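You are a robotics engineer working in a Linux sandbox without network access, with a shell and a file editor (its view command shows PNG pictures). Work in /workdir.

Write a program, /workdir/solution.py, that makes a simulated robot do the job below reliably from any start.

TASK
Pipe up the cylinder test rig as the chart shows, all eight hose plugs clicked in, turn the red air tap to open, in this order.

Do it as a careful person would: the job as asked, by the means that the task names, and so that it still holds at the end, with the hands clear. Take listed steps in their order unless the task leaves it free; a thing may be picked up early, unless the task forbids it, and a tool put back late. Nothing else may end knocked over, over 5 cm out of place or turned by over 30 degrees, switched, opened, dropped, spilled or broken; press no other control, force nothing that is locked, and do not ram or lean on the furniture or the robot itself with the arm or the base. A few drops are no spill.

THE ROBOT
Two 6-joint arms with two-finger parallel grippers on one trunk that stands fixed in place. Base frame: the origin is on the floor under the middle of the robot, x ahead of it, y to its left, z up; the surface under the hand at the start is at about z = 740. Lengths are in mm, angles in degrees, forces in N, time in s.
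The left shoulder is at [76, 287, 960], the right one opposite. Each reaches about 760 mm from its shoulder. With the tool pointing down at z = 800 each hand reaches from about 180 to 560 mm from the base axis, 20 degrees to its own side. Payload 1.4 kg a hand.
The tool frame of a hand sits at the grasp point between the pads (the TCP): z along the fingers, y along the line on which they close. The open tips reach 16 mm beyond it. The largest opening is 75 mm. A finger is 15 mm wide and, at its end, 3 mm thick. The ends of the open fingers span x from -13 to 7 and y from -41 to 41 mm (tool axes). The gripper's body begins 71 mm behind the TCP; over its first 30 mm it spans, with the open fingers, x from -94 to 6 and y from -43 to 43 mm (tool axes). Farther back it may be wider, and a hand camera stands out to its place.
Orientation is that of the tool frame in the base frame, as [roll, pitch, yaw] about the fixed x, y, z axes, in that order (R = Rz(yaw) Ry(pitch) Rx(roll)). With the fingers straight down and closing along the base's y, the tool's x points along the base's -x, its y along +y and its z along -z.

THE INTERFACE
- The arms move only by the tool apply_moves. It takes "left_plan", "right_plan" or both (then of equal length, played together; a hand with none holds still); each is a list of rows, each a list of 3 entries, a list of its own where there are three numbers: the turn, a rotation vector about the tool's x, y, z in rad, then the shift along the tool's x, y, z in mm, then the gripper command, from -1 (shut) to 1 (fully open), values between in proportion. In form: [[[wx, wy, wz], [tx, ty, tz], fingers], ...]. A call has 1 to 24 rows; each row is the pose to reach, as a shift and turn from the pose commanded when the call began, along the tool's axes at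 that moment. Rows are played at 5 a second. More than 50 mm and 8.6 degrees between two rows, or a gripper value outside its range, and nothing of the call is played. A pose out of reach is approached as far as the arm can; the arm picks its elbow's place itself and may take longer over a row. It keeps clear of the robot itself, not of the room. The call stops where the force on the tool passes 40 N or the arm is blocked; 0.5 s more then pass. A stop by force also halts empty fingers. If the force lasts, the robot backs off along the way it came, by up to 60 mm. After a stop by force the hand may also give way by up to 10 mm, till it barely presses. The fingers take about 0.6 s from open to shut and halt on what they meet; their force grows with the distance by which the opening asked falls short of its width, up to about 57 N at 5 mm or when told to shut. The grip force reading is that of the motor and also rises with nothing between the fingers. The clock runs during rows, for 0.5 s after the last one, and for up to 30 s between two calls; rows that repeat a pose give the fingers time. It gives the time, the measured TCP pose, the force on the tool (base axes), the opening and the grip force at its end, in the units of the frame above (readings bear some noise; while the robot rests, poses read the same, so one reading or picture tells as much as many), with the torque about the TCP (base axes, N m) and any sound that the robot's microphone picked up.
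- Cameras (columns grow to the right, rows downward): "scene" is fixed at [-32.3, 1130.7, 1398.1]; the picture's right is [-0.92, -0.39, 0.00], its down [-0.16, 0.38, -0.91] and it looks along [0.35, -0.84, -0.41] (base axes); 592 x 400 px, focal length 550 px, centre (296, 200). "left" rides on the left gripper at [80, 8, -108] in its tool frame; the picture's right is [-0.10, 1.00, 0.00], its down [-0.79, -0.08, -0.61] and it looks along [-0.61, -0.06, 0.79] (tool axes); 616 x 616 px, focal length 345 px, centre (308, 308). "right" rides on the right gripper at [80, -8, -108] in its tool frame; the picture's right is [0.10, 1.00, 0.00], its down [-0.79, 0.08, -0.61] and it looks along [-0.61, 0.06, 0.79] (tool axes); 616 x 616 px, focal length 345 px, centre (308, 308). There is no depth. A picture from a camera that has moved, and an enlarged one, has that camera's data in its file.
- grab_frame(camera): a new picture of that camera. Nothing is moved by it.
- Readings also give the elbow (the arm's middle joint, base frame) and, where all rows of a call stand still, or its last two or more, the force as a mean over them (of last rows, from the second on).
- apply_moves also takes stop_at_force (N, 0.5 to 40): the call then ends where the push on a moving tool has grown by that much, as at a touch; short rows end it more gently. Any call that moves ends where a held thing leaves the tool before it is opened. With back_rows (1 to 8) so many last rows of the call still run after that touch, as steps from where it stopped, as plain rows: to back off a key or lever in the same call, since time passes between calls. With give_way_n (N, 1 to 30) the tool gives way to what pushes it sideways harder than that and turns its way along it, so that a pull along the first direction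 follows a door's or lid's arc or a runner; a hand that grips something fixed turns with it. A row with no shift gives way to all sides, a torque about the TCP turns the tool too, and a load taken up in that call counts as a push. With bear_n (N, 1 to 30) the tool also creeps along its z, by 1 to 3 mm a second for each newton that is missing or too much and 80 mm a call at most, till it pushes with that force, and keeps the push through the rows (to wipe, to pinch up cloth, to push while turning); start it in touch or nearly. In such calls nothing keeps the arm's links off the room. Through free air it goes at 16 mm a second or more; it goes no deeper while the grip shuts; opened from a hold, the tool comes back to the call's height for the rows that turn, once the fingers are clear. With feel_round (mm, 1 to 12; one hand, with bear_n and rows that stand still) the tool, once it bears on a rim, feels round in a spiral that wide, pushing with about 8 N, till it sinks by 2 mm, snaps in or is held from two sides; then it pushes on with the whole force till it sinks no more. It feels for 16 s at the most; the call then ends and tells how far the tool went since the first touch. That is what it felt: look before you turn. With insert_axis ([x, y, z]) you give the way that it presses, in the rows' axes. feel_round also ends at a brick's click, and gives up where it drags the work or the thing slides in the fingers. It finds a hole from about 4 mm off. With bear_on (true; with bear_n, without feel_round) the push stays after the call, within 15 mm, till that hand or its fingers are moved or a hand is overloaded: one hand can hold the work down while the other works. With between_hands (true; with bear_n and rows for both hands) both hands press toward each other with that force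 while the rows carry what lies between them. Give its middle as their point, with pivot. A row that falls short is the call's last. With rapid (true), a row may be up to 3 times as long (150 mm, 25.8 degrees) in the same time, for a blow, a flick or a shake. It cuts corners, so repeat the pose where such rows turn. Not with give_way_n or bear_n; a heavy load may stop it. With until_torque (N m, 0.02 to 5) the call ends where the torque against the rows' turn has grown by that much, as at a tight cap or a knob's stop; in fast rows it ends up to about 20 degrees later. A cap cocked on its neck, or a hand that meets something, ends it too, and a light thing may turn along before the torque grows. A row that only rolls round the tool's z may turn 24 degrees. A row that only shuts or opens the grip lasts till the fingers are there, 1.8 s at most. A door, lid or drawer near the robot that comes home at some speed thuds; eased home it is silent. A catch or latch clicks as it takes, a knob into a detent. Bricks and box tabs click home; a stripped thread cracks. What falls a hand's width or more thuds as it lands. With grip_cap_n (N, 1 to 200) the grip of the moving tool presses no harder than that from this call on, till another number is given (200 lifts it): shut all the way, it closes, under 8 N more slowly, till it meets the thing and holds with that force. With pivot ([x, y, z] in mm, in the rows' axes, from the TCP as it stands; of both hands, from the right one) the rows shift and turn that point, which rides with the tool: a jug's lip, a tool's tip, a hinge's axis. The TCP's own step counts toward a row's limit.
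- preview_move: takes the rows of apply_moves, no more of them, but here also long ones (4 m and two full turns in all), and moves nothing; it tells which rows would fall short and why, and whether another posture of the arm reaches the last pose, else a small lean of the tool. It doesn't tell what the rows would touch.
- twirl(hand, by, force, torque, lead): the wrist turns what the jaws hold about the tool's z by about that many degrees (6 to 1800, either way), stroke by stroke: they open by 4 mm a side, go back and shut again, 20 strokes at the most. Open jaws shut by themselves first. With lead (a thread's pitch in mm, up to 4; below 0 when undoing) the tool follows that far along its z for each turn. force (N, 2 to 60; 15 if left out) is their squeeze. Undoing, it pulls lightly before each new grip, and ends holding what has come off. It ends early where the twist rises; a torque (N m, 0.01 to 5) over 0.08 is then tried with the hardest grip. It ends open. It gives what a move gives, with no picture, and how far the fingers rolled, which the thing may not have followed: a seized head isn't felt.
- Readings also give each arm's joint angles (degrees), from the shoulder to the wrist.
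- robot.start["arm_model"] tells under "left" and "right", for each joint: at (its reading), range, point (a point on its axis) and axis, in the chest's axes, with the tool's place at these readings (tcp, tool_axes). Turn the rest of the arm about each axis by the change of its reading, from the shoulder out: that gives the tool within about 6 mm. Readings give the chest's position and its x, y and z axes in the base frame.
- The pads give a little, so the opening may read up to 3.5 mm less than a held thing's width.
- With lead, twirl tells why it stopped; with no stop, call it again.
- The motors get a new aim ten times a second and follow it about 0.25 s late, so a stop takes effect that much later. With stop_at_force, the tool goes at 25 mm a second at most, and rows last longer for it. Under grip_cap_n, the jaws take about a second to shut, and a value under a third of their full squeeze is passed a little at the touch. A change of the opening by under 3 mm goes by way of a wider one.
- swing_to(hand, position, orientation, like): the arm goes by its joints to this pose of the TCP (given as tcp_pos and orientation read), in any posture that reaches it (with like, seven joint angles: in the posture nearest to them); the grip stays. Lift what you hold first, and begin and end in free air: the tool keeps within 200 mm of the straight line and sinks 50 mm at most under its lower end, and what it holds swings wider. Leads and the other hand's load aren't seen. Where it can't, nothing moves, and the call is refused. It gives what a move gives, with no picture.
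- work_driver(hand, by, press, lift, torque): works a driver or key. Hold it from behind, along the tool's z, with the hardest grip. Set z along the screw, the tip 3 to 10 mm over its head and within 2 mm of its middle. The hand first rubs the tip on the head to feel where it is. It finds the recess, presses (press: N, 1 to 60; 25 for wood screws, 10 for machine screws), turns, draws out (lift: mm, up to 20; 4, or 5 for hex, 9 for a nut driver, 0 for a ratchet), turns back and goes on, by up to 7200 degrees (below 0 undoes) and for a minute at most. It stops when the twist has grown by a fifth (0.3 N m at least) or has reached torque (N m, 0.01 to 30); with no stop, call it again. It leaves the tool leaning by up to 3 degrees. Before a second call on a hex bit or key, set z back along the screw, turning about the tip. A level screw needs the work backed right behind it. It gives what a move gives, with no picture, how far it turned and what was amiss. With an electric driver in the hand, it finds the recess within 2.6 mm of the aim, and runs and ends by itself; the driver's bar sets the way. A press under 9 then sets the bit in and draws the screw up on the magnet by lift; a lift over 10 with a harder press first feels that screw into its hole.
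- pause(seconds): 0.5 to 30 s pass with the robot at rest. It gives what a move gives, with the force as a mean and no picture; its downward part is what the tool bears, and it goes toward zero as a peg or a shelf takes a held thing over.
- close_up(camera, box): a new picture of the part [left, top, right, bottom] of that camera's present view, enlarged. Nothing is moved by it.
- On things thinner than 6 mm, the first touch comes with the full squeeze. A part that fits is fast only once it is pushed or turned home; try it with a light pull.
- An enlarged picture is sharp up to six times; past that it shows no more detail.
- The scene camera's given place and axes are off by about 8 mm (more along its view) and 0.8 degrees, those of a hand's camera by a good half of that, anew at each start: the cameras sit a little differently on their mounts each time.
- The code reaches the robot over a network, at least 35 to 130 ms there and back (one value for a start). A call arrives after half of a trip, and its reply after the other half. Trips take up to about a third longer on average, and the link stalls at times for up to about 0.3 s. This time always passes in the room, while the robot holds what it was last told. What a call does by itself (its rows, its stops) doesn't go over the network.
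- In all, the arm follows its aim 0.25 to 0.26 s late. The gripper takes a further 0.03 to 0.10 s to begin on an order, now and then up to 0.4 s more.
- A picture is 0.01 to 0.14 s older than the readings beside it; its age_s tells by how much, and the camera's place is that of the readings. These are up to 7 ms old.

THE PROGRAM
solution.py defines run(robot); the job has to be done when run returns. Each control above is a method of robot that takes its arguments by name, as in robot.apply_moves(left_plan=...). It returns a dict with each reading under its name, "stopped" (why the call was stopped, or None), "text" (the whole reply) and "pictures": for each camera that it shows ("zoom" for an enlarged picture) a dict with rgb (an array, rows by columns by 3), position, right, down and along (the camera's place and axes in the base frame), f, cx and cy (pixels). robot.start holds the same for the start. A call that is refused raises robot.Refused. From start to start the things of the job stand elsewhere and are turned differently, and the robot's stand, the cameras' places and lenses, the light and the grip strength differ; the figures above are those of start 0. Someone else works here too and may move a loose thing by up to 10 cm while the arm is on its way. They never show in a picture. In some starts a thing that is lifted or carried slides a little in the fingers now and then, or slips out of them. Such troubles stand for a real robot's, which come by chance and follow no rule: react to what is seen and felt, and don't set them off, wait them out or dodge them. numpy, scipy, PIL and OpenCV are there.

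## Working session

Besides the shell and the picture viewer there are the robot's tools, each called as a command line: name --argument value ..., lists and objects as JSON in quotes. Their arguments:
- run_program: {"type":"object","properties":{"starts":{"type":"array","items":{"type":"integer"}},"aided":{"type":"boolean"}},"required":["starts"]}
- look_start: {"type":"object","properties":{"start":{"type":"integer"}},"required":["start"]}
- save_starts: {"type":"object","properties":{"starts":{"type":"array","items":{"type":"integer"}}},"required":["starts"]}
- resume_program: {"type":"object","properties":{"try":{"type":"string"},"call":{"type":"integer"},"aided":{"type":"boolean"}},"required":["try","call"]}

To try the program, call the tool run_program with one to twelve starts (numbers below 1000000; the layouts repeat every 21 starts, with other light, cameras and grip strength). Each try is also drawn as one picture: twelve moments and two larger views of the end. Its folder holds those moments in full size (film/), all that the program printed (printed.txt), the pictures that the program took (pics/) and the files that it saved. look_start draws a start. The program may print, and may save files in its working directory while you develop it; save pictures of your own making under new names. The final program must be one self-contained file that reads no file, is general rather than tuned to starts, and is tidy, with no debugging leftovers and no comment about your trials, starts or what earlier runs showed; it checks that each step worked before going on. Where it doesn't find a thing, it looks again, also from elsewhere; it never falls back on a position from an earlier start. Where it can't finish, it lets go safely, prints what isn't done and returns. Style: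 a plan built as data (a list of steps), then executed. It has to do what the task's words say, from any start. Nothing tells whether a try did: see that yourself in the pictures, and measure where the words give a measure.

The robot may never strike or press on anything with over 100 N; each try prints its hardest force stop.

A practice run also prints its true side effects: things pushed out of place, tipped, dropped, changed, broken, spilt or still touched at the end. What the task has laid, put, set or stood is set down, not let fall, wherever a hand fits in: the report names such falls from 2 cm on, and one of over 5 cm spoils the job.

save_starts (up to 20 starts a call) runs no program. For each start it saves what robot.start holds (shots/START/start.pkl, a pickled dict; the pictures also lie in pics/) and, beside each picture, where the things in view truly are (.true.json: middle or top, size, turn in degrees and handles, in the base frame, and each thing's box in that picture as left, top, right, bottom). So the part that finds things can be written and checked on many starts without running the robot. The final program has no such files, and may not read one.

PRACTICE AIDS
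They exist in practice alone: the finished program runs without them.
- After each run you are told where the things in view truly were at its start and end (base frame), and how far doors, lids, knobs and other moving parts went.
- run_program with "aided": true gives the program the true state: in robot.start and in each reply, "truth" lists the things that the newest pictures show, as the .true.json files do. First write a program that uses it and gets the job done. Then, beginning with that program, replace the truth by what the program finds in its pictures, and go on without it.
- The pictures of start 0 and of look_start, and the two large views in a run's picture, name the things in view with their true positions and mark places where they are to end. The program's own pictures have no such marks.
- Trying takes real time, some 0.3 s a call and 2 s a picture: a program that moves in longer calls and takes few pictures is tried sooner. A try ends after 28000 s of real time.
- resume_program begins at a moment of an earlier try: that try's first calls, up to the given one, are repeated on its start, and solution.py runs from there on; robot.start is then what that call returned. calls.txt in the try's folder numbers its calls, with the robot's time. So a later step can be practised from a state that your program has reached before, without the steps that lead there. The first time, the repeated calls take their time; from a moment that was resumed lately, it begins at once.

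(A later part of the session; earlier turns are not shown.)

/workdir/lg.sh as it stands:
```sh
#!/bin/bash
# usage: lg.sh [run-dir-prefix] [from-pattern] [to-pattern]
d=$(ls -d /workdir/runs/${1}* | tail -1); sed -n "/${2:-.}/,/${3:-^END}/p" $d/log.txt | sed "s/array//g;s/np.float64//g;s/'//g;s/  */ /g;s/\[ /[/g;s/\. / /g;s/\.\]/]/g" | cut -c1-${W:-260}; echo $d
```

run_program --starts '[11,12,17,18]' --aided true

```text
start 11: the program ran to its end; ended at 479 s after 341 calls; force stops 0; side effects: none; picture: runs/023_start11/film.png
truly, at the start (base frame, mm): yellow air hose middle [503.0, 202.0, 744.0]; yellow hose plug middle [410.0, 223.0, 748.0], turned 94.0 degrees; yellow hose plug middle [413.0, 170.0, 748.0], turned 93.0 degrees; blue air hose middle [391.0, 152.0, 750.0]; blue hose plug middle [324.0, 213.0, 748.0], turned 58.0 degrees; blue hose plug middle [295.0, 168.0, 748.0], turned 58.0 degrees; yellow air hose middle [501.0, -278.0, 744.0]; yellow hose plug middle [410.0, -247.0, 748.0], turned 88.0 degrees; yellow hose plug middle [408.0, -301.0, 748.0], turned 87.0 degrees; blue air hose middle [518.0, -409.0, 744.0]; blue hose plug middle [426.0, -387.0, 748.0], turned 93.0 degrees; blue hose plug middle [428.0, -441.0, 748.0], turned 93.0 degrees; red air tap middle [516.0, -155.0, 796.0], turned to 0.0 degrees (shut 0.0, open -90.0); blue t-shirt middle [268.0, 553.0, 766.0], its own corners (two of the hem, then the upper outer ends) [[379.0, 500.0, 742.0], [257.0, 477.0, 742.0], [361.0, 623.0, 751.0], [355.0, 425.0, 741.0]], the middle of its top edge [167.0, 519.0, 743.0], 17% lying open; folded green t-shirt middle [577.0, 541.0, 769.0], turned -89.0 degrees; folded green t-shirt middle [583.0, 548.0, 750.0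], turned -91.0 degrees
truly, at the end (base frame, mm): yellow air hose middle [488.0, 27.0, 895.0]; yellow hose plug middle [519.0, 70.0, 806.0], turned 42.0 degrees; yellow hose plug middle [444.0, -15.0, 806.0], turned 128.0 degrees; blue air hose middle [511.0, 54.0, 868.0]; blue hose plug middle [444.0, 75.0, 806.0], turned 25.0 degrees; blue hose plug middle [519.0, 20.0, 806.0], turned 95.0 degrees; yellow air hose middle [444.0, -42.0, 892.0]; yellow hose plug middle [369.0, -65.0, 806.0], turned 147.0 degrees; yellow hose plug middle [519.0, -30.0, 806.0], turned 161.0 degrees; blue air hose middle [445.0, -111.0, 890.0]; blue hose plug middle [370.0, -154.0, 807.0], turned 160.0 degrees; blue hose plug middle [519.0, -80.0, 806.0], turned 177.0 degrees; red air tap middle [519.0, -152.0, 796.0], turned to -90.0 degrees (shut 0.0, open -90.0); valve bonnet middle [331.0, -522.0, 767.0], turned 90.0 degrees; blue t-shirt middle [268.0, 553.0, 766.0], its own corners (two of the hem, then the upper outer ends) [[379.0, 500.0, 742.0], [257.0, 477.0, 742.0], [361.0, 623.0, 751.0], [355.0, 425.0, 741.0]], the middle of its top edge [167.0, 519.0, 743.0], 17% lying open; valve bonnet middle [394.0, -519.0, 767.0], turned 85.0 degrees
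truly, parts that move: red air tap turns from 0 (shut) to -90 (open) degrees: 0 at the start, -90 to 0 on the way, -90 at the end
The rig is piped up and the tap is open.

start 12: the program ran to its end; ended at 686 s after 463 calls; force stops 0; side effects: none; picture: runs/023_start12/film.png
truly, at the start (base frame, mm): yellow air hose middle [483.0, 401.0, 744.0]; yellow hose plug middle [398.0, 441.0, 748.0], turned 78.0 degrees; yellow hose plug middle [386.0, 388.0, 748.0], turned 78.0 degrees; blue air hose middle [563.0, 313.0, 744.0]; blue hose plug middle [481.0, 362.0, 748.0], turned 76.0 degrees; blue hose plug middle [468.0, 310.0, 748.0], turned 75.0 degrees; yellow air hose middle [548.0, -81.0, 745.0]; yellow hose plug middle [453.0, -85.0, 748.0], turned 109.0 degrees; yellow hose plug middle [468.0, -133.0, 748.0], turned 107.0 degrees; blue air hose middle [434.0, -91.0, 744.0]; blue hose plug middle [339.0, -95.0, 748.0], turned 109.0 degrees; blue hose plug middle [356.0, -146.0, 748.0], turned 108.0 degrees; red air tap middle [566.0, -5.0, 796.0], turned to 0.0 degrees (shut 0.0, open -90.0); valve bonnet middle [381.0, -372.0, 767.0], turned 90.0 degrees; valve bonnet middle [444.0, -370.0, 767.0], turned 85.0 degrees; valve bonnet middle [504.0, -372.0, 767.0], turned 91.0 degrees
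truly, at the end (base frame, mm): yellow air hose middle [540.0, 178.0, 896.0]; yellow hose plug middle [569.0, 220.0, 806.0], turned 28.0 degrees; yellow hose plug middle [494.0, 135.0, 806.0], turned 132.0 degrees; blue air hose middle [540.0, 199.0, 894.0]; blue hose plug middle [494.0, 225.0, 806.0], turned 28.0 degrees; blue hose plug middle [569.0, 170.0, 806.0], turned 93.0 degrees; yellow air hose middle [494.0, 108.0, 892.0]; yellow hose plug middle [419.0, 85.0, 806.0], turned 147.0 degrees; yellow hose plug middle [568.0, 120.0, 806.0], turned 161.0 degrees; blue air hose middle [493.0, 40.0, 890.0]; blue hose plug middle [419.0, -5.0, 806.0], turned 159.0 degrees; blue hose plug middle [569.0, 70.0, 806.0], turned -162.0 degrees; red air tap middle [569.0, -2.0, 796.0], turned to -90.0 degrees (shut 0.0, open -90.0); valve bonnet middle [381.0, -372.0, 767.0], turned 90.0 degrees; valve body middle [380.0, -437.0, 764.0], turned -83.0 degrees; valve bonnet middle [444.0, -370.0, 767.0], turned 85.0 degrees
truly, parts that move: red air tap turns from 0 (shut) to -90 (open) degrees: 0 at the start, -90 to 0 on the way, -90 at the end
blue hose into A: the blue plug doesn't sit well in the fingers
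The rig is piped up and the tap is open.

start 17: the program ran to its end; ended at 768 s after 543 calls; force stops 0; side effects: none; picture: runs/023_start17/film.png
truly, at the start (base frame, mm): yellow air hose middle [505.0, 412.0, 744.0]; yellow hose plug middle [418.0, 450.0, 748.0], turned 84.0 degrees; yellow hose plug middle [410.0, 396.0, 748.0], turned 83.0 degrees; blue air hose middle [582.0, 397.0, 747.0]; blue hose plug middle [490.0, 414.0, 749.0], turned 95.0 degrees; blue hose plug middle [493.0, 369.0, 748.0], turned 91.0 degrees; yellow air hose middle [410.0, -107.0, 750.0]; yellow hose plug middle [355.0, -40.0, 749.0], turned -152.0 degrees; yellow hose plug middle [337.0, -55.0, 748.0], turned -114.0 degrees; blue air hose middle [422.0, -140.0, 747.0]; blue hose plug middle [338.0, -200.0, 748.0], turned 143.0 degrees; blue hose plug middle [433.0, -245.0, 748.0], turned 169.0 degrees; red air tap middle [566.0, -5.0, 796.0], turned to 0.0 degrees (shut 0.0, open -90.0); valve bonnet middle [381.0, -372.0, 767.0], turned 90.0 degrees; valve bonnet middle [444.0, -370.0, 767.0], turned 85.0 degrees; valve bonnet middle [504.0, -372.0, 767.0], turned 91.0 degrees
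truly, at the end (base frame, mm): yellow air hose middle [539.0, 174.0, 895.0]; yellow hose plug middle [569.0, 220.0, 806.0], turned 26.0 degrees; yellow hose plug middle [494.0, 135.0, 806.0], turned 132.0 degrees; blue air hose middle [540.0, 199.0, 895.0]; blue hose plug middle [494.0, 225.0, 806.0], turned 26.0 degrees; blue hose plug middle [569.0, 170.0, 806.0], turned 111.0 degrees; yellow air hose middle [493.0, 111.0, 874.0]; yellow hose plug middle [420.0, 85.0, 806.0], turned -32.0 degrees; yellow hose plug middle [568.0, 120.0, 806.0], turned -21.0 degrees; blue air hose middle [436.0, 89.0, 776.0]; blue hose plug middle [469.0, 173.0, 757.0], turned -7.0 degrees; blue hose plug middle [442.0, 178.0, 760.0], turned -29.0 degrees; red air tap middle [566.0, -5.0, 796.0], turned to 0.0 degrees (shut 0.0, open -90.0); valve bonnet middle [381.0, -372.0, 767.0], turned 90.0 degrees; valve body middle [380.0, -437.0, 764.0], turned -83.0 degrees; valve bonnet middle [444.0, -370.0, 767.0], turned 85.0 degrees
truly, parts that move: red air tap turns from 0 (shut) to -90 (open) degrees: 0 at the start, 0 to 0 on the way, 0 at the end
yellow hose into 3: no loose yellow plug is to be seen
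yellow hose into 3: the free yellow plug can't be gripped
yellow hose into 3: no loose yellow plug is to be seen
yellow hose into 3: the free yellow plug can't be gripped
yellow hose into 3: no loose yellow plug is to be seen
yellow hose into 3: the free yellow plug can't be gripped
yellow hose into 3: no loose yellow plug is to be seen
yellow hose into 3: the free yellow plug can't be gripped
yellow hose into 3: the yellow plug is no longer where it was seen
yellow hose into 3: the free yellow plug can't be gripped
yellow hose into 3: the yellow plug doesn't sit well in the fingers
blue hose into C: the blue hose lies out of reach
blue hose into C: the blue hose lies out of reach
blue hose into C: the blue hose lies out of reach
blue hose into C: the blue hose lies out of reach
blue hose into C: the blue hose lies out of reach
blue hose into C: the blue hose lies out of reach
Not done: blue hose into C; blue hose into 4; check the plugs; open the air tap; take the hand clear

start 18: the program ran to its end; ended at 865 s after 566 calls; force stops 0; side effects: none; picture: runs/023_start18/film.png
truly, at the start (base frame, mm): yellow air hose middle [551.0, 288.0, 744.0]; yellow hose plug middle [462.0, 323.0, 748.0], turned 84.0 degrees; yellow hose plug middle [457.0, 270.0, 748.0], turned 84.0 degrees; blue air hose middle [415.0, 193.0, 744.0]; blue hose plug middle [338.0, 190.0, 748.0], turned 90.0 degrees; blue hose plug middle [338.0, 136.0, 748.0], turned 91.0 degrees; yellow air hose middle [430.0, -171.0, 755.0]; yellow hose plug middle [340.0, -142.0, 748.0], turned 100.0 degrees; yellow hose plug middle [349.0, -195.0, 748.0], turned 99.0 degrees; blue air hose middle [510.0, -250.0, 744.0]; blue hose plug middle [428.0, -202.0, 748.0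], turned 76.0 degrees; blue hose plug middle [415.0, -255.0, 748.0], turned 76.0 degrees; red air tap middle [566.0, -105.0, 796.0], turned to 0.0 degrees (shut 0.0, open -90.0)
truly, at the end (base frame, mm): yellow air hose middle [534.0, 82.0, 895.0]; yellow hose plug middle [569.0, 120.0, 806.0], turned 27.0 degrees; yellow hose plug middle [494.0, 35.0, 806.0], turned 131.0 degrees; blue air hose middle [553.0, 110.0, 873.0]; blue hose plug middle [495.0, 125.0, 806.0], turned 25.0 degrees; blue hose plug middle [569.0, 70.0, 806.0], turned 93.0 degrees; yellow air hose middle [496.0, -21.0, 883.0]; yellow hose plug middle [420.0, -15.0, 807.0], turned 123.0 degrees; yellow hose plug middle [568.0, 20.0, 807.0], turned 105.0 degrees; blue air hose middle [495.0, -60.0, 890.0]; blue hose plug middle [420.0, -105.0, 807.0], turned 160.0 degrees; blue hose plug middle [569.0, -30.0, 806.0], turned -156.0 degrees; red air tap middle [569.0, -102.0, 796.0], turned to -90.0 degrees (shut 0.0, open -90.0); valve bonnet middle [381.0, -472.0, 767.0], turned 90.0 degrees; valve bonnet middle [444.0, -470.0, 767.0], turned 85.0 degrees; valve body middle [380.0, -537.0, 764.0], turned -83.0 degrees
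truly, parts that move: red air tap turns from 0 (shut) to -90 (open) degrees: 0 at the start, -90 to 0 on the way, -90 at the end
blue hose into 2: the free blue plug had to be moved first
yellow hose into B: the yellow plug has moved to where the hand doesn't fit
yellow hose into B: the yellow plug has moved to where the hand doesn't fit
yellow hose into B: the yellow plug has moved to where the hand doesn't fit
yellow hose into D: the fingers shut to 0 mm instead of on a plug
yellow hose into D: the fingers shut to 0 mm instead of on a plug
yellow hose into D: the fingers shut to 0 mm instead of on a plug
yellow hose into D: the fingers shut to 0 mm instead of on a plug
yellow hose into D: the fingers shut to 0 mm instead of on a plug
yellow hose into D: stopped in row 3 (right hand): the held thing left the tool; the commanded pose is now the measured one
The rig is piped up and the tap is open.
```

```bash
cd /workdir; W=200 ./lg.sh 023_start17 'STEP yellow hose into D' 'PRINT blue hose into C' | grep -v -E 'heldfit|^ travel|settle|agree [0-9]+ \[\]' | sed -E 's/F\[[^]]*\]//; s/agree [0-9]+//' | cut -c1-175; grep -E 'grab_frame' runs/023_start17/calls.txt | awk '$1>170{printf "%s ",$1}'
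```

```text
STEP yellow hose into D right #184 t271
 survey [[-234.6 -51.8 748.1] az-25 t86 s0.80 d[-2.6 -1.8 0.1] Ty-114t87, [-214.7 -35.9 748.6] az-61 t93 s0.76 d[-0.7 -0.9 -0.4] Ty-152t97]
 loose #192  [[-232.8 -51.8 747.6] az-25 t87 s0.78 d[-0.8 -1.8 -0.4] Ty-114t87, [-215.5 -37.1 749 ] az-61 t96 s0.77 d[-1.5 -2.1 -0 ] Ty-152t97]
 took #199 t300 [-217.7 -46.5 775.9][-60 -31 -2]  op12.9 [-4.2 -0 17.6] a62.3 b0.0
 held #206 t312 [-133.8 64.4 842.4][58 63 -0]  op12.9 [-1.5 0.3 18.6] a72.3 b-0.1 | [-125.2 78.5 830.8] az58 t10 s0.70 d[-0.2 0.5 -0.2] Ty-32t10
 # 215 apply_moves {heard: snap}
 press D True [-0 0.4 3.4] (-0,-1,-5.8|6) (-1,-0,-10.1|10) (-3,-0,-12.1|11) (-4,-1,-18.4|13) (-1,1,-12.4|-1) (0,1,-10.0|-8) (-1,1,-12.7|3)
 released #221 t331 [-192.3 21.6 848.8][58 73 -0]  op26.5
STEP yellow hose into 3 right #221 t331
 loose #227  [[-147.1 75 792.3] az-122 t16 s0.50 d[-5.1 9 -1.7] Ty8t57]
 loose #231  [[-145.2 73.2 789.9] az-155 t19 s0.50 d[-3.2 7.2 -4.1] Ty8t57]
PRINT yellow hose into 3: no loose yellow plug is to be seen
 loose #245  [[-143.6 65.5 794.9] az133 t56 s0.77 d[-1.6 -0.5 0.9] Ty8t57, [-154.3 87.3 793.2] az27 t30 s0.55 d[-4.3 -2.7 -12.8] Ty-31t1]
 loose #248  [[-142.3 65.1 793.9] az132 t56 s0.82 d[-0.3 -0.9 -0.1] Ty8t57]
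 no grip
 no grip
PRINT yellow hose into 3: the free yellow plug cant be gripped
 loose #258  [[-148.2 54.2 810.6] az170 t23 s0.55 d[-6.2 -11.8 16.6] Ty8t57]
 loose #262  [[-167.7 81 806 ] az-75 t6 s0.50 d[-17.7 -9 0 ] Ty-31t1]
PRINT yellow hose into 3: no loose yellow plug is to be seen
 loose #271  [[-144.8 64.6 795.1] az133 t56 s0.82 d[-2.8 -1.4 1.1] Ty8t57, [-154 87.7 792.6] az29 t27 s0.53 d[-4 -2.3 -13.4] Ty-31t1, [-157.5 113 791.2] az82 t5 s0.50 d[-7.5 2
 loose #274  [[-142.5 65.4 794.2] az132 t56 s0.82 d[-0.5 -0.6 0.2] Ty8t57]
 no grip
 no grip
PRINT yellow hose into 3: the free yellow plug cant be gripped
 loose #284  [[-147.6 58.1 807.7] az-164 t21 s0.55 d[-5.6 -7.9 13.7] Ty8t57]
 loose #292  [[-155.5 68.9 798.2] az59 t10 s0.48 d[-13.5 2.9 4.2] Ty8t57]
PRINT yellow hose into 3: no loose yellow plug is to be seen
 loose #296  [[-143.2 65.5 794 ] az132 t56 s0.79 d[-1.2 -0.5 -0 ] Ty8t57, [-132 145.5 770.9] az-31 t41 s0.49 d[-57 5.5 -35.1] Ty132t0]
 loose #299  [[-142.1 65.5 794.2] az132 t56 s0.83 d[-0.1 -0.5 0.2] Ty8t57]
 no grip
 no grip
PRINT yellow hose into 3: the free yellow plug cant be gripped
STEP check the plugs right #300 t420
 checked [A, 2, B, 1, D]
STEP take the hand clear right #308 t435
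STEP make room right #309 t440
STEP find the rig left #310 t441
STEP blue hose into A left #310 t441
STEP blue hose into 2 left #310 t441
STEP yellow hose into B left #310 t441
STEP yellow hose into 1 left #310 t441
STEP make room left #310 t441
STEP find the rig right #311 t442
STEP yellow hose into D right #311 t442
STEP yellow hose into 3 right #311 t442
 loose #320  [[-147.4 58.8 806.4] az-162 t20 s0.54 d[-5.4 -7.2 12.4] Ty8t57]
 loose #324  [[-167.5 78.7 804 ] az-177 t8 s0.49 d[-17.5 -11.3 -2 ] Ty-31t1]
 loose #329  [[-152.5 66.8 798.4] az98 t7 s0.49 d[-10.5 0.8 4.4] Ty8t57]
PRINT yellow hose into 3: no loose yellow plug is to be seen
 loose #333  [[-144.8 64.6 794.9] az134 t56 s0.79 d[-2.8 -1.4 0.9] Ty8t57, [-151.4 91.4 790.1] az16 t22 s0.52 d[-1.4 1.4 -15.9] Ty-31t1]
 loose #336  [[-142.1 65.3 794.2] az132 t56 s0.82 d[-0.1 -0.7 0.2] Ty8t57]
 no grip
 no grip
PRINT yellow hose into 3: the free yellow plug cant be gripped
 loose #343  [[-145.4 71.6 790 ] az-176 t20 s0.49 d[-3.4 5.6 -4 ] Ty8t57]
 loose #346  [[-144.2 70.4 790.7] az161 t26 s0.52 d[-2.2 4.4 -3.3] Ty8t57]
PRINT yellow hose into 3: the yellow plug is no longer where it was seen
 loose #353  [[-144.8 64.6 795.9] az135 t55 s0.82 d[-2.8 -1.4 1.9] Ty8t57, [-138 136.8 777.3] az-32 t40 s0.52 d[12 46.8 -28.7] Ty-31t1, [-153 89 792.7] az20 t24 s0.52 d[-3 -1 
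 loose #356  [[-142.2 65.1 794.3] az132 t56 s0.82 d[-0.2 -0.9 0.3] Ty8t57]
 no grip
 no grip
PRINT yellow hose into 3: the free yellow plug cant be gripped
 loose #363  [[-145.5 71.9 790.9] az-153 t21 s0.51 d[-3.5 5.9 -3.1] Ty8t57]
 loose #366  [[-145.2 70.8 791 ] az174 t26 s0.50 d[-3.2 4.8 -3 ] Ty8t57]
 took #373 t522 [-155 56.4 826.3][75 68 -26]  op12.9 [2.9 -0 14.3] a62.9 b-0.0
PRINT yellow hose into 3: the yellow plug doesnt sit well in the fingers
 released #387 t546 [-164.5 13.6 862.9][72 73 -29]  op26.5
 loose #390  [[-154.5 72.3 804.4] az113 t18 s0.68 d[-0.5 0.3 0.4] Ty-49t18, [-94 205.8 805.4] az47 t47 s0.55 d[-19 65.8 -0.6] Ty132t0]
 loose #393  [[-153.8 70.8 803.3] az112 t18 s0.81 d[0.2 -1.2 -0.7] Ty-49t18]
 loose #396  [[-152.5 70.2 804.4] az115 t18 s0.66 d[1.5 -1.8 0.4] Ty-49t18]
 took #404 t569 [-162.5 59.7 840.6][52 55 -16]  op12.9 [-0.8 -0 12 ] a63.1 b-0.0
 held #412 t579 [-4.6 114.9 853.8][70 63 0]  op12.9 [-2.1 -0.1 12.6] a65.2 b0.3 | [-0.4 126.2 845.5] az76 t2 s0.74 d[-0.4 1.2 2.5] Ty-22t2
 # 421 apply_moves STOP: stopped in row 2 (right hand): the arm was blocked; the commanded pose is now the measured one {}
 # 422 apply_moves STOP: stopped in row 4 (right hand): the arm was blocked; the commanded pose is now the measured one {}
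 # 423 apply_moves STOP: stopped in row 6 (right hand): the arm was blocked; the commanded pose is now the measured one {heard: snap}
 press 3 True [0.5 0.7 4.5] (1,-1,-3.4|4) (1,-2,-7.9|8) (1,1,-5.7|-1) (1,0,-8.9|2) (1,0,-10.8|0) (2,-1,-11.4|3) (3,-0,-8.5|-3) (2,-1,-11.6|4)
 # 427 apply_moves {right hand out of reach, approached as far as the arm can: "row 1 (row 1: the arm cant take that pose from this posture; short by 0.0 mm and 3.0 degrees)"}
 # 427 TEXT time_s: 599.5
left_tcp_pos: [280.5, 381.0, 1016.8]
left_orientation: [-179.8, -0.6, -179.8]
left_force: [-0.2, 0.3, -0.6]
left_mean force: [0.15, 0.33, 0.17]
left_wrist_torque: [0.01, 0.02, 0.01]
left_opening: 26.5
left_finger_force: 0.1
left_joint angles: [-17.1, 2.1, 0.0, 94.2, 84.4, 90.0, -16.9]
left_elbow: [88.0, 308.9, 1224.0]
right_tcp_pos: [568.3, 107.2, 817.7]
right_orientation: [-178.2, 6
 released #429 t602 [-24.9 51.2 844.6][69 65 -1]  op26.9
STEP blue hose into C right #429 t602
 survey []
 loose #438  [[-105 173.5 760 ] az-96 t88 s0.76 d[-5 -4.5 3 ] Ty-7t88]
 loose #445  [[-99.3 176.2 757.8] az-95 t88 s0.68 d[0.7 -1.8 0.8] Ty-7t88]
 no grip
PRINT blue hose into C: the blue hose lies out of reach
/workdir/runs/023_start17
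178 180 182 184 186 188 191 205 223 226 229 233 238 244 247 251 254 257 260 264 270 273 277 280 283 286 290 295 298 302 304 306 308 313 316 319 322 326 332 335 339 342 345 348 352 355 359 362 365 380 389 392 395 411 432 434 437 440 444 449 451 454 457 462 467 469 472 475 480 485 487 490 493 498 503 505 508 511 515 520 522 525 528 532 536 538 540 542 
```

```bash
cd /workdir && ls && wc -l src/* dev/*.py && cat src/a_geom.py
```

```text
__pycache__
dev
lg.sh
mk.sh
mm.py
mont.py
pic.py
pics
runs
shots
solution.py
src
src_017
src_020
start0
tr.py
view
   122 src/a_geom.py
   176 src/b_view.py
   204 src/c_plug.py
   296 src/d_hand.py
    98 src/e_room.py
   237 src/f_grip.py
   286 src/g_job.py
    68 src/h_plan.py
    38 dev/ba0.py
    31 dev/ba1.py
    44 dev/base.py
   211 dev/c_plug_old.py
   121 dev/dbg.py
   116 dev/dbg_old.py
    17 dev/e1.py
    26 dev/e10.py
     4 dev/e11.py
    15 dev/e12.py
    14 dev/e2.py
    22 dev/e3.py
    32 dev/e4.py
    14 dev/e5.py
    14 dev/e6.py
    21 dev/e7.py
    15 dev/e8.py
    22 dev/e9.py
     9 dev/e_j4.py
     2 dev/ed.py
    34 dev/err.py
    33 dev/kin.py
    21 dev/lag.py
    14 dev/load.py
     1 dev/none.py
    33 dev/prep.py
    15 dev/t1.py
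     8 dev/t10.py
     7 dev/t11.py
    17 dev/t12.py
     9 dev/t13.py
    18 dev/t14.py
    17 dev/t15.py
    12 dev/t16.py
    11 dev/t17.py
    18 dev/t18.py
    15 dev/t19.py
     8 dev/t2.py
    15 dev/t3.py
    12 dev/t4.py
    12 dev/t5.py
    22 dev/t6.py
    15 dev/t7.py
    19 dev/t8.py
    14 dev/t9.py
    25 dev/tips.py
    15 dev/v1.py
    11 dev/v2.py
    25 dev/v3.py
    87 dev/vis.py
    17 dev/ws.py
  2855 total
"""Pipes up the cylinder test rig as its chart shows and then opens the air tap.

All places are given in the rig's own frame: the origin is on the floor under the tap's
pivot, x points to the chart, y to the left, z up (mm). Each hand learns from pictures of
the rig where it truly is in that frame.
"""
import itertools
from functools import partial
from typing import NamedTuple

import cv2
import numpy as np
from scipy.optimize import least_squares
from scipy.spatial.distance import cdist
from scipy.spatial.transform import Rotation

EX, EY, UP = np.eye(3)

# ---------------------------------------------------------------- the things of the job

TABLE_Z, PLATE_Z, SOCKET_Z = 740.0, 750.0, 796.0
SOCKETS = {"1": (0, 225), "2": (0, 175), "3": (0, 125), "4": (0, 75),
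           "A": (-75, 230), "B": (-75, 140), "C": (-150, 0), "D": (-150, 90)}
# Headings from which a hand comes to each socket, in order of choice.
APPROACHES = {"A": (-65, -55, -75, -45), "2": (5, -5, 15, -15), "B": (42, 38, 34, 30, 22),
              "1": (-65, -55, -75, -45), "D": (58, 65, 50, 40), "3": (70, 65, 60, 55),
              "C": (70, 60, 80, 50), "4": (90, 80, 70, 60)}
RIG_MIDDLE = np.array([-70.0, 110.0, 770.0])
TAP_HANDLE, TAP_OPEN = np.array([0.0, 0.0, 799.0]), -90

# A plug, measured from the middle of its hexagon toward the hose: its radius along the way,
# where it has round rims (and how many points stand for each), where its flanks are sampled.
PLUG_TIP, HEX_FRONT, HEX_REAR, PLUG_REAR, HEX_R = -27.5, -10.5, 8.6, 18.5, 8.08
PROFILE = np.array([(PLUG_TIP, 1.7), (-26.3, 3.0), (-14.51, 3.0), (-14.5, 6.85),
                    (HEX_REAR - 0.01, 7.0), (HEX_REAR, 5.9), (13.5, 5.9), (PLUG_REAR, 3.85)])
RIMS = ((PLUG_TIP, 8), (-26.3, 8), (-14.51, 8), (-14.5, 28), (PLUG_REAR, 10))
FLANKS = (-25.5, -24, -22.5, -17.5, -16.2, -13.7, -12.6, -11.5, 10.5, 12, 14, 15.2, 16.4, 17.6)
SEAT_DEPTH, HOSE_LENGTH = 13.0, 265.0


# ---------------------------------------------------------------- geometry

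def unit(v):
    return v / np.linalg.norm(v, axis=-1, keepdims=True)


def turn(vector):
    """The rotation matrix of a rotation vector."""
    return cv2.Rodrigues(np.asarray(vector, float).reshape(3, 1))[0]


def turn_vector(matrix):
    return Rotation.from_matrix(matrix).as_rotvec()


def turn_between(a, b):
    """The shortest rotation that takes the direction a to b."""
    n = np.cross(a, b)
    return turn(n * np.arctan2(np.linalg.norm(n), a @ b) / (np.linalg.norm(n) + 1e-12))


def angle_between(a, b):
    return np.degrees(np.arccos(np.clip(unit(a) @ unit(b), -1, 1)))


def apart(p0, R0, p1, R1):
    """How far two poses are apart, in mm, counting a radian as 300 mm."""
    return max(np.linalg.norm(p1 - p0), 300 * np.linalg.norm(cv2.Rodrigues(R0.T @ R1)[0]))


def attitude(yaw, lean):
    """Tool axes for a heading and a lean of the fingers forward from straight down."""
    return turn(UP * np.radians(yaw)) @ turn(-EY * np.radians(lean)) @ np.diag([-1.0, 1, -1])


def socket(name):
    return np.array([*SOCKETS[name], SOCKET_Z], float)


def seat(name):
    """Where the middle of a plug is once it has clicked into a socket."""
    return socket(name) - (PLUG_TIP + SEAT_DEPTH) * UP


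class Chain:
    """The six joints of an arm, as the robot itself reckons with them."""

    def __init__(self, model, chest):
        self.used = [i for i, axis in enumerate(model["axis"]) if np.any(axis)]
        self.at = np.array(model["at"])[self.used]
        self.low, self.high = np.array(model["range"])[self.used].T
        self.points = np.array(model["point"])[self.used] + chest
        self.axes = unit(np.array(model["axis"])[self.used])
        self.tcp = np.array(model["tcp"]) + chest
        self.tool = turn(turn_vector(np.array(model["tool_axes"]).T))

    def links(self, q):
        """The tool's place and axes, and a point on and the axis of each joint."""
        R, t, points, axes = np.eye(3), np.zeros(3), [], []
        for point, axis, angle in zip(self.points, self.axes, np.radians(q - self.at)):
            points.append(R @ point + t)
            axes.append(R @ axis)
            R = R @ turn(axis * angle)
            t = points[-1] - R @ point
        return R @ self.tcp + t, R @ self.tool, np.array(points), np.array(axes)

    def pose(self, q):
        return self.links(q)[:2]

    def solve(self, p, R, q, limits=(-np.inf, np.inf), offsets=0.0):
        """Joint angles near q for a pose, and by about how many mm they miss it."""
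        for _ in range(40):
            now, axes_now, points, axes = self.links(q + offsets)
            miss = np.r_[p - now, 200 * turn_vector(R @ axes_now.T)]
            if np.linalg.norm(miss) < 0.02:
                break
            J = np.r_[np.cross(axes, now - points).T, 200 * axes.T]
            step = np.degrees(np.linalg.solve(J.T @ J + 25 * np.eye(6), J.T @ miss))
            q = np.clip(q + step * min(1, 20 / np.abs(step).max()), *limits)
        return q, np.linalg.norm(miss)
```

```bash
cd /workdir && cat src/f_grip.py
```

```text
# ---------------------------------------------------------------- handling a plug

AROUND_PLUG, ON_PLUG = 27.0, 13.0


def heading(yaw):
    return np.array([np.cos(np.radians(yaw)), np.sin(np.radians(yaw)), 0])


def frame(axis, facing):
    side = unit(np.cross(axis, facing))
    return np.c_[axis, np.cross(side, axis), side]


def pose_for(held, middle, axis, facing):
    """The tool pose that gives a held plug a place and axis, the fingers facing one way."""
    R = frame(axis, facing) @ frame(held.axis, UP).T
    return middle - R @ held.middle, R


def over_socket(held, port, yaw, height, shift=0.0):
    """The tool pose with the held plug upright, its tip at a height over a socket."""
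    return pose_for(held, socket(port) + (height - PLUG_TIP) * UP + shift, UP, heading(yaw))


def socket_yaw(hand, held, port):
    """The first heading from which the hand can put a held plug into a socket, if any."""
    return next((yaw for yaw in APPROACHES[port] if all(
        ROOM.allows(hand, *over_socket(held, port, yaw, height), AROUND_PLUG)
        for height in (-SEAT_DEPTH, 30))), None)


class Grip(NamedTuple):
    """A way to take a plug."""
    held: Plug              # how the plug would lie in the fingers
    facing: np.ndarray      # the side of the plug toward which the fingers point
    p: np.ndarray           # the tool's place and axes at the grip
    R: np.ndarray
    way_in: np.ndarray      # from there to where the open fingers begin their approach


def fitting_grip(hand, plug, held, facing, gap=2.0):
    """That grip on a plug, if the fingers get there along their length or more from above."""
    p, R = pose_for(held, plug.middle, plug.axis, facing)
    if ROOM.allows(hand, p, R, AROUND_PLUG, gap):
        for back, up in ((45, 0), (27, 15), (20, 24)):
            way_in = up * UP - back * R[:, 2]
            if all(ROOM.allows(hand, p + part * way_in, R, AROUND_PLUG, gap) for part in (0.5, 1)):
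                return Grip(held, facing, p, R, way_in)
    return None


def grips(hand, plug, facings, slants, depths=(11.5, 13, 14.5), rises=(0,), port=None):
    """The ways to take a plug; with a port, only those in which it can be plugged in there.

    The slant is the angle from the fingers' direction to the plug's tip, the depth how far
    out along the fingers its axis lies, the rise how far behind its middle it is gripped.
    """
    facings = [facing for facing in facings if abs(facing @ plug.axis) < 0.8]
    for slant, rise, facing, depth in itertools.product(np.radians(slants), rises, facings, depths):
        axis = -np.array([np.sin(slant), 0, np.cos(slant)])
        held = Plug(plug.colour, [-2, 0, depth] - rise * axis, axis, spread([1.5, 0.4, 1.5], 2))
        grip = fitting_grip(hand, plug, held, facing)
        if grip and (port is None or socket_yaw(hand, held, port) is not None):
            yield grip


def is_loose(view, plug):
    """Whether a plug in a view is another than those in the sockets."""
    ray = unit(plug.middle - view.t)
    return all(np.linalg.norm(np.cross(ray, seat(port) - view.t)) > 10 for port in ROOM.seated)


def loose_plugs(hand, view, prior, size, least=0.48):
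    """The loose plugs that agree with a prior, in an enlarged part of the view."""
    near = hand.zoom(view, prior.middle, size)
    return [plug for plug in find_plugs(near, prior, near.depth(prior.middle))
            if plug.score > least and is_loose(view, plug)]


def lift(hand, height):
    """Raises the hand; far out, where the wrist can bend no more, it leans forward for that."""
    p, R = hand.pose()
    for lean in np.radians((0, 5, 10, 20)):
        way = hand.line(p + height * UP, R @ turn(-lean * EY), step=12 + height / 10)
        if way:
            return hand.follow(way)
    raise Setback(f"the {hand.side} hand can't rise there")


def last_look(hand, plug):
    """Where a plug right before the fingers is now."""
    if RIG.hides(hand.camera()[1], plug.at(np.array([-14.0]))).any():
        return plug
    off = 3 if plug.middle[2] > PLATE_Z + 10 else 7
    prior = Plug(plug.colour, plug.middle, plug.axis, spread([off, off, 1.5], [7, 7, 3]))
    plugs = loose_plugs(hand, hand.look(), prior, 110)
    if not plugs:
        raise Setback(f"the {plug.colour} plug is no longer where it was seen")
    return min(plugs, key=lambda other: np.linalg.norm(other.middle - plug.middle))


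def take(hand, plug, choices):
    """Grips a plug in the first way that choices gives for it and lifts it, if there is one."""
    planned = next(choices(plug), None)
    if not planned:
        return False
    hand.set_fingers(AROUND_PLUG)
    travel(hand, planned.p + planned.way_in, planned.R)
    plug = last_look(hand, plug)
    grip = fitting_grip(hand, plug, planned.held, planned.facing, gap=-1)
    if not grip:
        grip = next(choices(plug), None)
        if not grip:
            raise Setback(f"the {plug.colour} plug has moved to where the hand doesn't fit")
        travel(hand, grip.p + grip.way_in, grip.R)
    hand.move(grip.p + grip.way_in / 2, grip.R, step=15)
    hand.settle(grip.p + grip.way_in / 2, grip.R, within=2)
    hand.move(grip.p, grip.R, step=7)
    hand.settle(grip.p, grip.R, within=1.2, tries=2)
    p, R = hand.pose()
    hand.set_fingers(0)
    if abs(hand.opening - ON_PLUG) > 2.5:
        raise Setback(f"the fingers shut to {hand.opening:.0f} mm instead of on a plug")
    found = plug.carried(-R.T @ p, R.T)
    hand.held = Plug(plug.colour, found.middle * [1, 0, 1], unit(found.axis * [1, 0, 1]),
                     grip.held.doubt)
    hand.trail = [hand.q]
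    lift(hand, 30)
    return True


def carry_upright(hand, places, yaw=None):
    """Carries the held plug upright through places, turning the hand to a heading on the way."""
    facing = hand.pose()[1] @ frame(hand.held.axis, UP)[:, 1]
    final = facing if yaw is None else heading(yaw)
    for part, place in zip(np.linspace(0, 1, len(places)), places):
        hand.move(*pose_for(hand.held, np.array(place), UP, (1 - part) * facing + part * final),
                  step=20)


def look_at_held(hand):
    """Measures how the held plug lies in the fingers, where it may have slid or turned."""
    held = hand.held
    view = hand.look()
    p, R = hand.pose()
    near = hand.zoom(view, p + R @ held.middle, 85)
    near.R, near.t = hand.camera_on_tool()
    prior = Plug(held.colour, held.middle * [1, 0, 1], held.axis,
                 spread([6, 0.8, 6], [22, 1.5, 22]))
    plugs = find_plugs(near, prior, near.depth(held.middle), gripped=True)
    if not plugs or plugs[0].score < 0.65:
        raise Setback(f"the {held.colour} plug doesn't sit well in the fingers")
    hand.held = plugs[0]


def press_in(hand, port):
    """Lowers the held plug and, if it finds the hole, presses it home; tells whether it holds."""
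    tip, (p, R), above = hand.held.at(PLUG_TIP), hand.pose(), hand.q
    start, lead = p + R @ tip, hand.lead()

    def depth():
        now, axes = hand.pose()
        return SOCKET_Z - (now + axes @ tip)[2]

    def push(to, force):
        q = hand.joints(p + (SOCKET_Z - to - start[2]) * UP, R, margin=0)
        if q is None:
            raise Setback(f"socket {port} is out of reach")
        play = np.clip(3 * (q - above), -hand.slack, hand.slack)
        return q + lead + play + hand.spring(tip, -force * UP)

    def ease(command):
        hand.play([(hand.command + command) / 2, command])
        return "snap" in str(hand.reply.get("heard"))

    hand.play([push(-1, 0), push(1, 0), push(3, 0), push(4, 2), push(4, 4), push(4, 4)])
    holds = False
    if 2.5 < depth() < 10:
        clicked = any(ease(push(min(depth() + 1, SEAT_DEPTH + 1), force))
                      for force in np.arange(7, 27, 2.4))
        ease(push(SEAT_DEPTH, 0))
        for force in (5,) if clicked else (5, 10, 15):
            ease(push(min(depth() - 2, SEAT_DEPTH - 3), -force))
        holds = depth() > SEAT_DEPTH - (5 if clicked else 8)
    ease(push(SEAT_DEPTH if holds else -6, 0))
    hand.trend = np.zeros(6)
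    return holds


def plug_in(hand, port, hose):
    """Clicks the held plug, which is above a socket, into it and lets it go."""
    for ahead, aside in ((0, 0), (2.5, 0), (-2.5, 0), (0, 2.5), (0, -2.5), (5, 0), (-5, 0)):
        look_at_held(hand)
        yaw = socket_yaw(hand, hand.held, port)
        if yaw is None:
            raise Setback(f"the {hand.held.colour} plug has turned in the fingers")
        shift = ahead * heading(yaw) + aside * heading(yaw + 90)
        hand.move(*over_socket(hand.held, port, yaw, 12, shift), step=12)
        hand.move(*over_socket(hand.held, port, yaw, 4, shift), step=5)
        hand.settle(*over_socket(hand.held, port, yaw, 4, shift))
        if press_in(hand, port):
            ROOM.seated.append(port)
            ends = [seat(end) for end in (hose.cylinder, hose.valve) if end in ROOM.seated]
            free_end = socket(port) + 54 * heading(yaw + 84 * hose.trailing) - 19 * UP
            ROOM.hoses[hose] = (ends + [free_end])[:2]
            return release(hand, -heading(yaw) + 0.5 * UP)
        hand.move(*over_socket(hand.held, port, yaw, 25), step=10)
    raise Setback(f"the {hand.held.colour} plug doesn't click into {port}")


def release(hand, away):
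    """Opens the fingers and draws them off the plug."""
    hand.held = None
    hand.set_fingers(AROUND_PLUG)
    p, R = hand.pose()
    for distance in (30, 70):
        way = hand.line(p + distance * unit(away), R, step=15)
        if way:
            hand.follow(way, rest=0)


def let_go(hand):
    """Frees the fingers. A plug that they still hold is first taken back the way it came."""
    try:
        hand.relax()
        if hand.held and hand.opening > ON_PLUG - 4:
            here = np.abs(np.array(hand.trail) - hand.q).max(1).argmin()
            hand.follow(hand.trail[here::-1])
    except Setback as setback:
        print(f"putting the plug back: {setback}")
    try:
        gap = ROOM.hard_gap(placed(gripper_balls(hand.sign, 0), *hand.pose()))
        if hand.grip == -1 or hand.sightings and gap < 15:
            release(hand, 0.3 * UP - hand.pose()[1][:, 2])
    except Setback as setback:
        print(f"letting go: {setback}")
```

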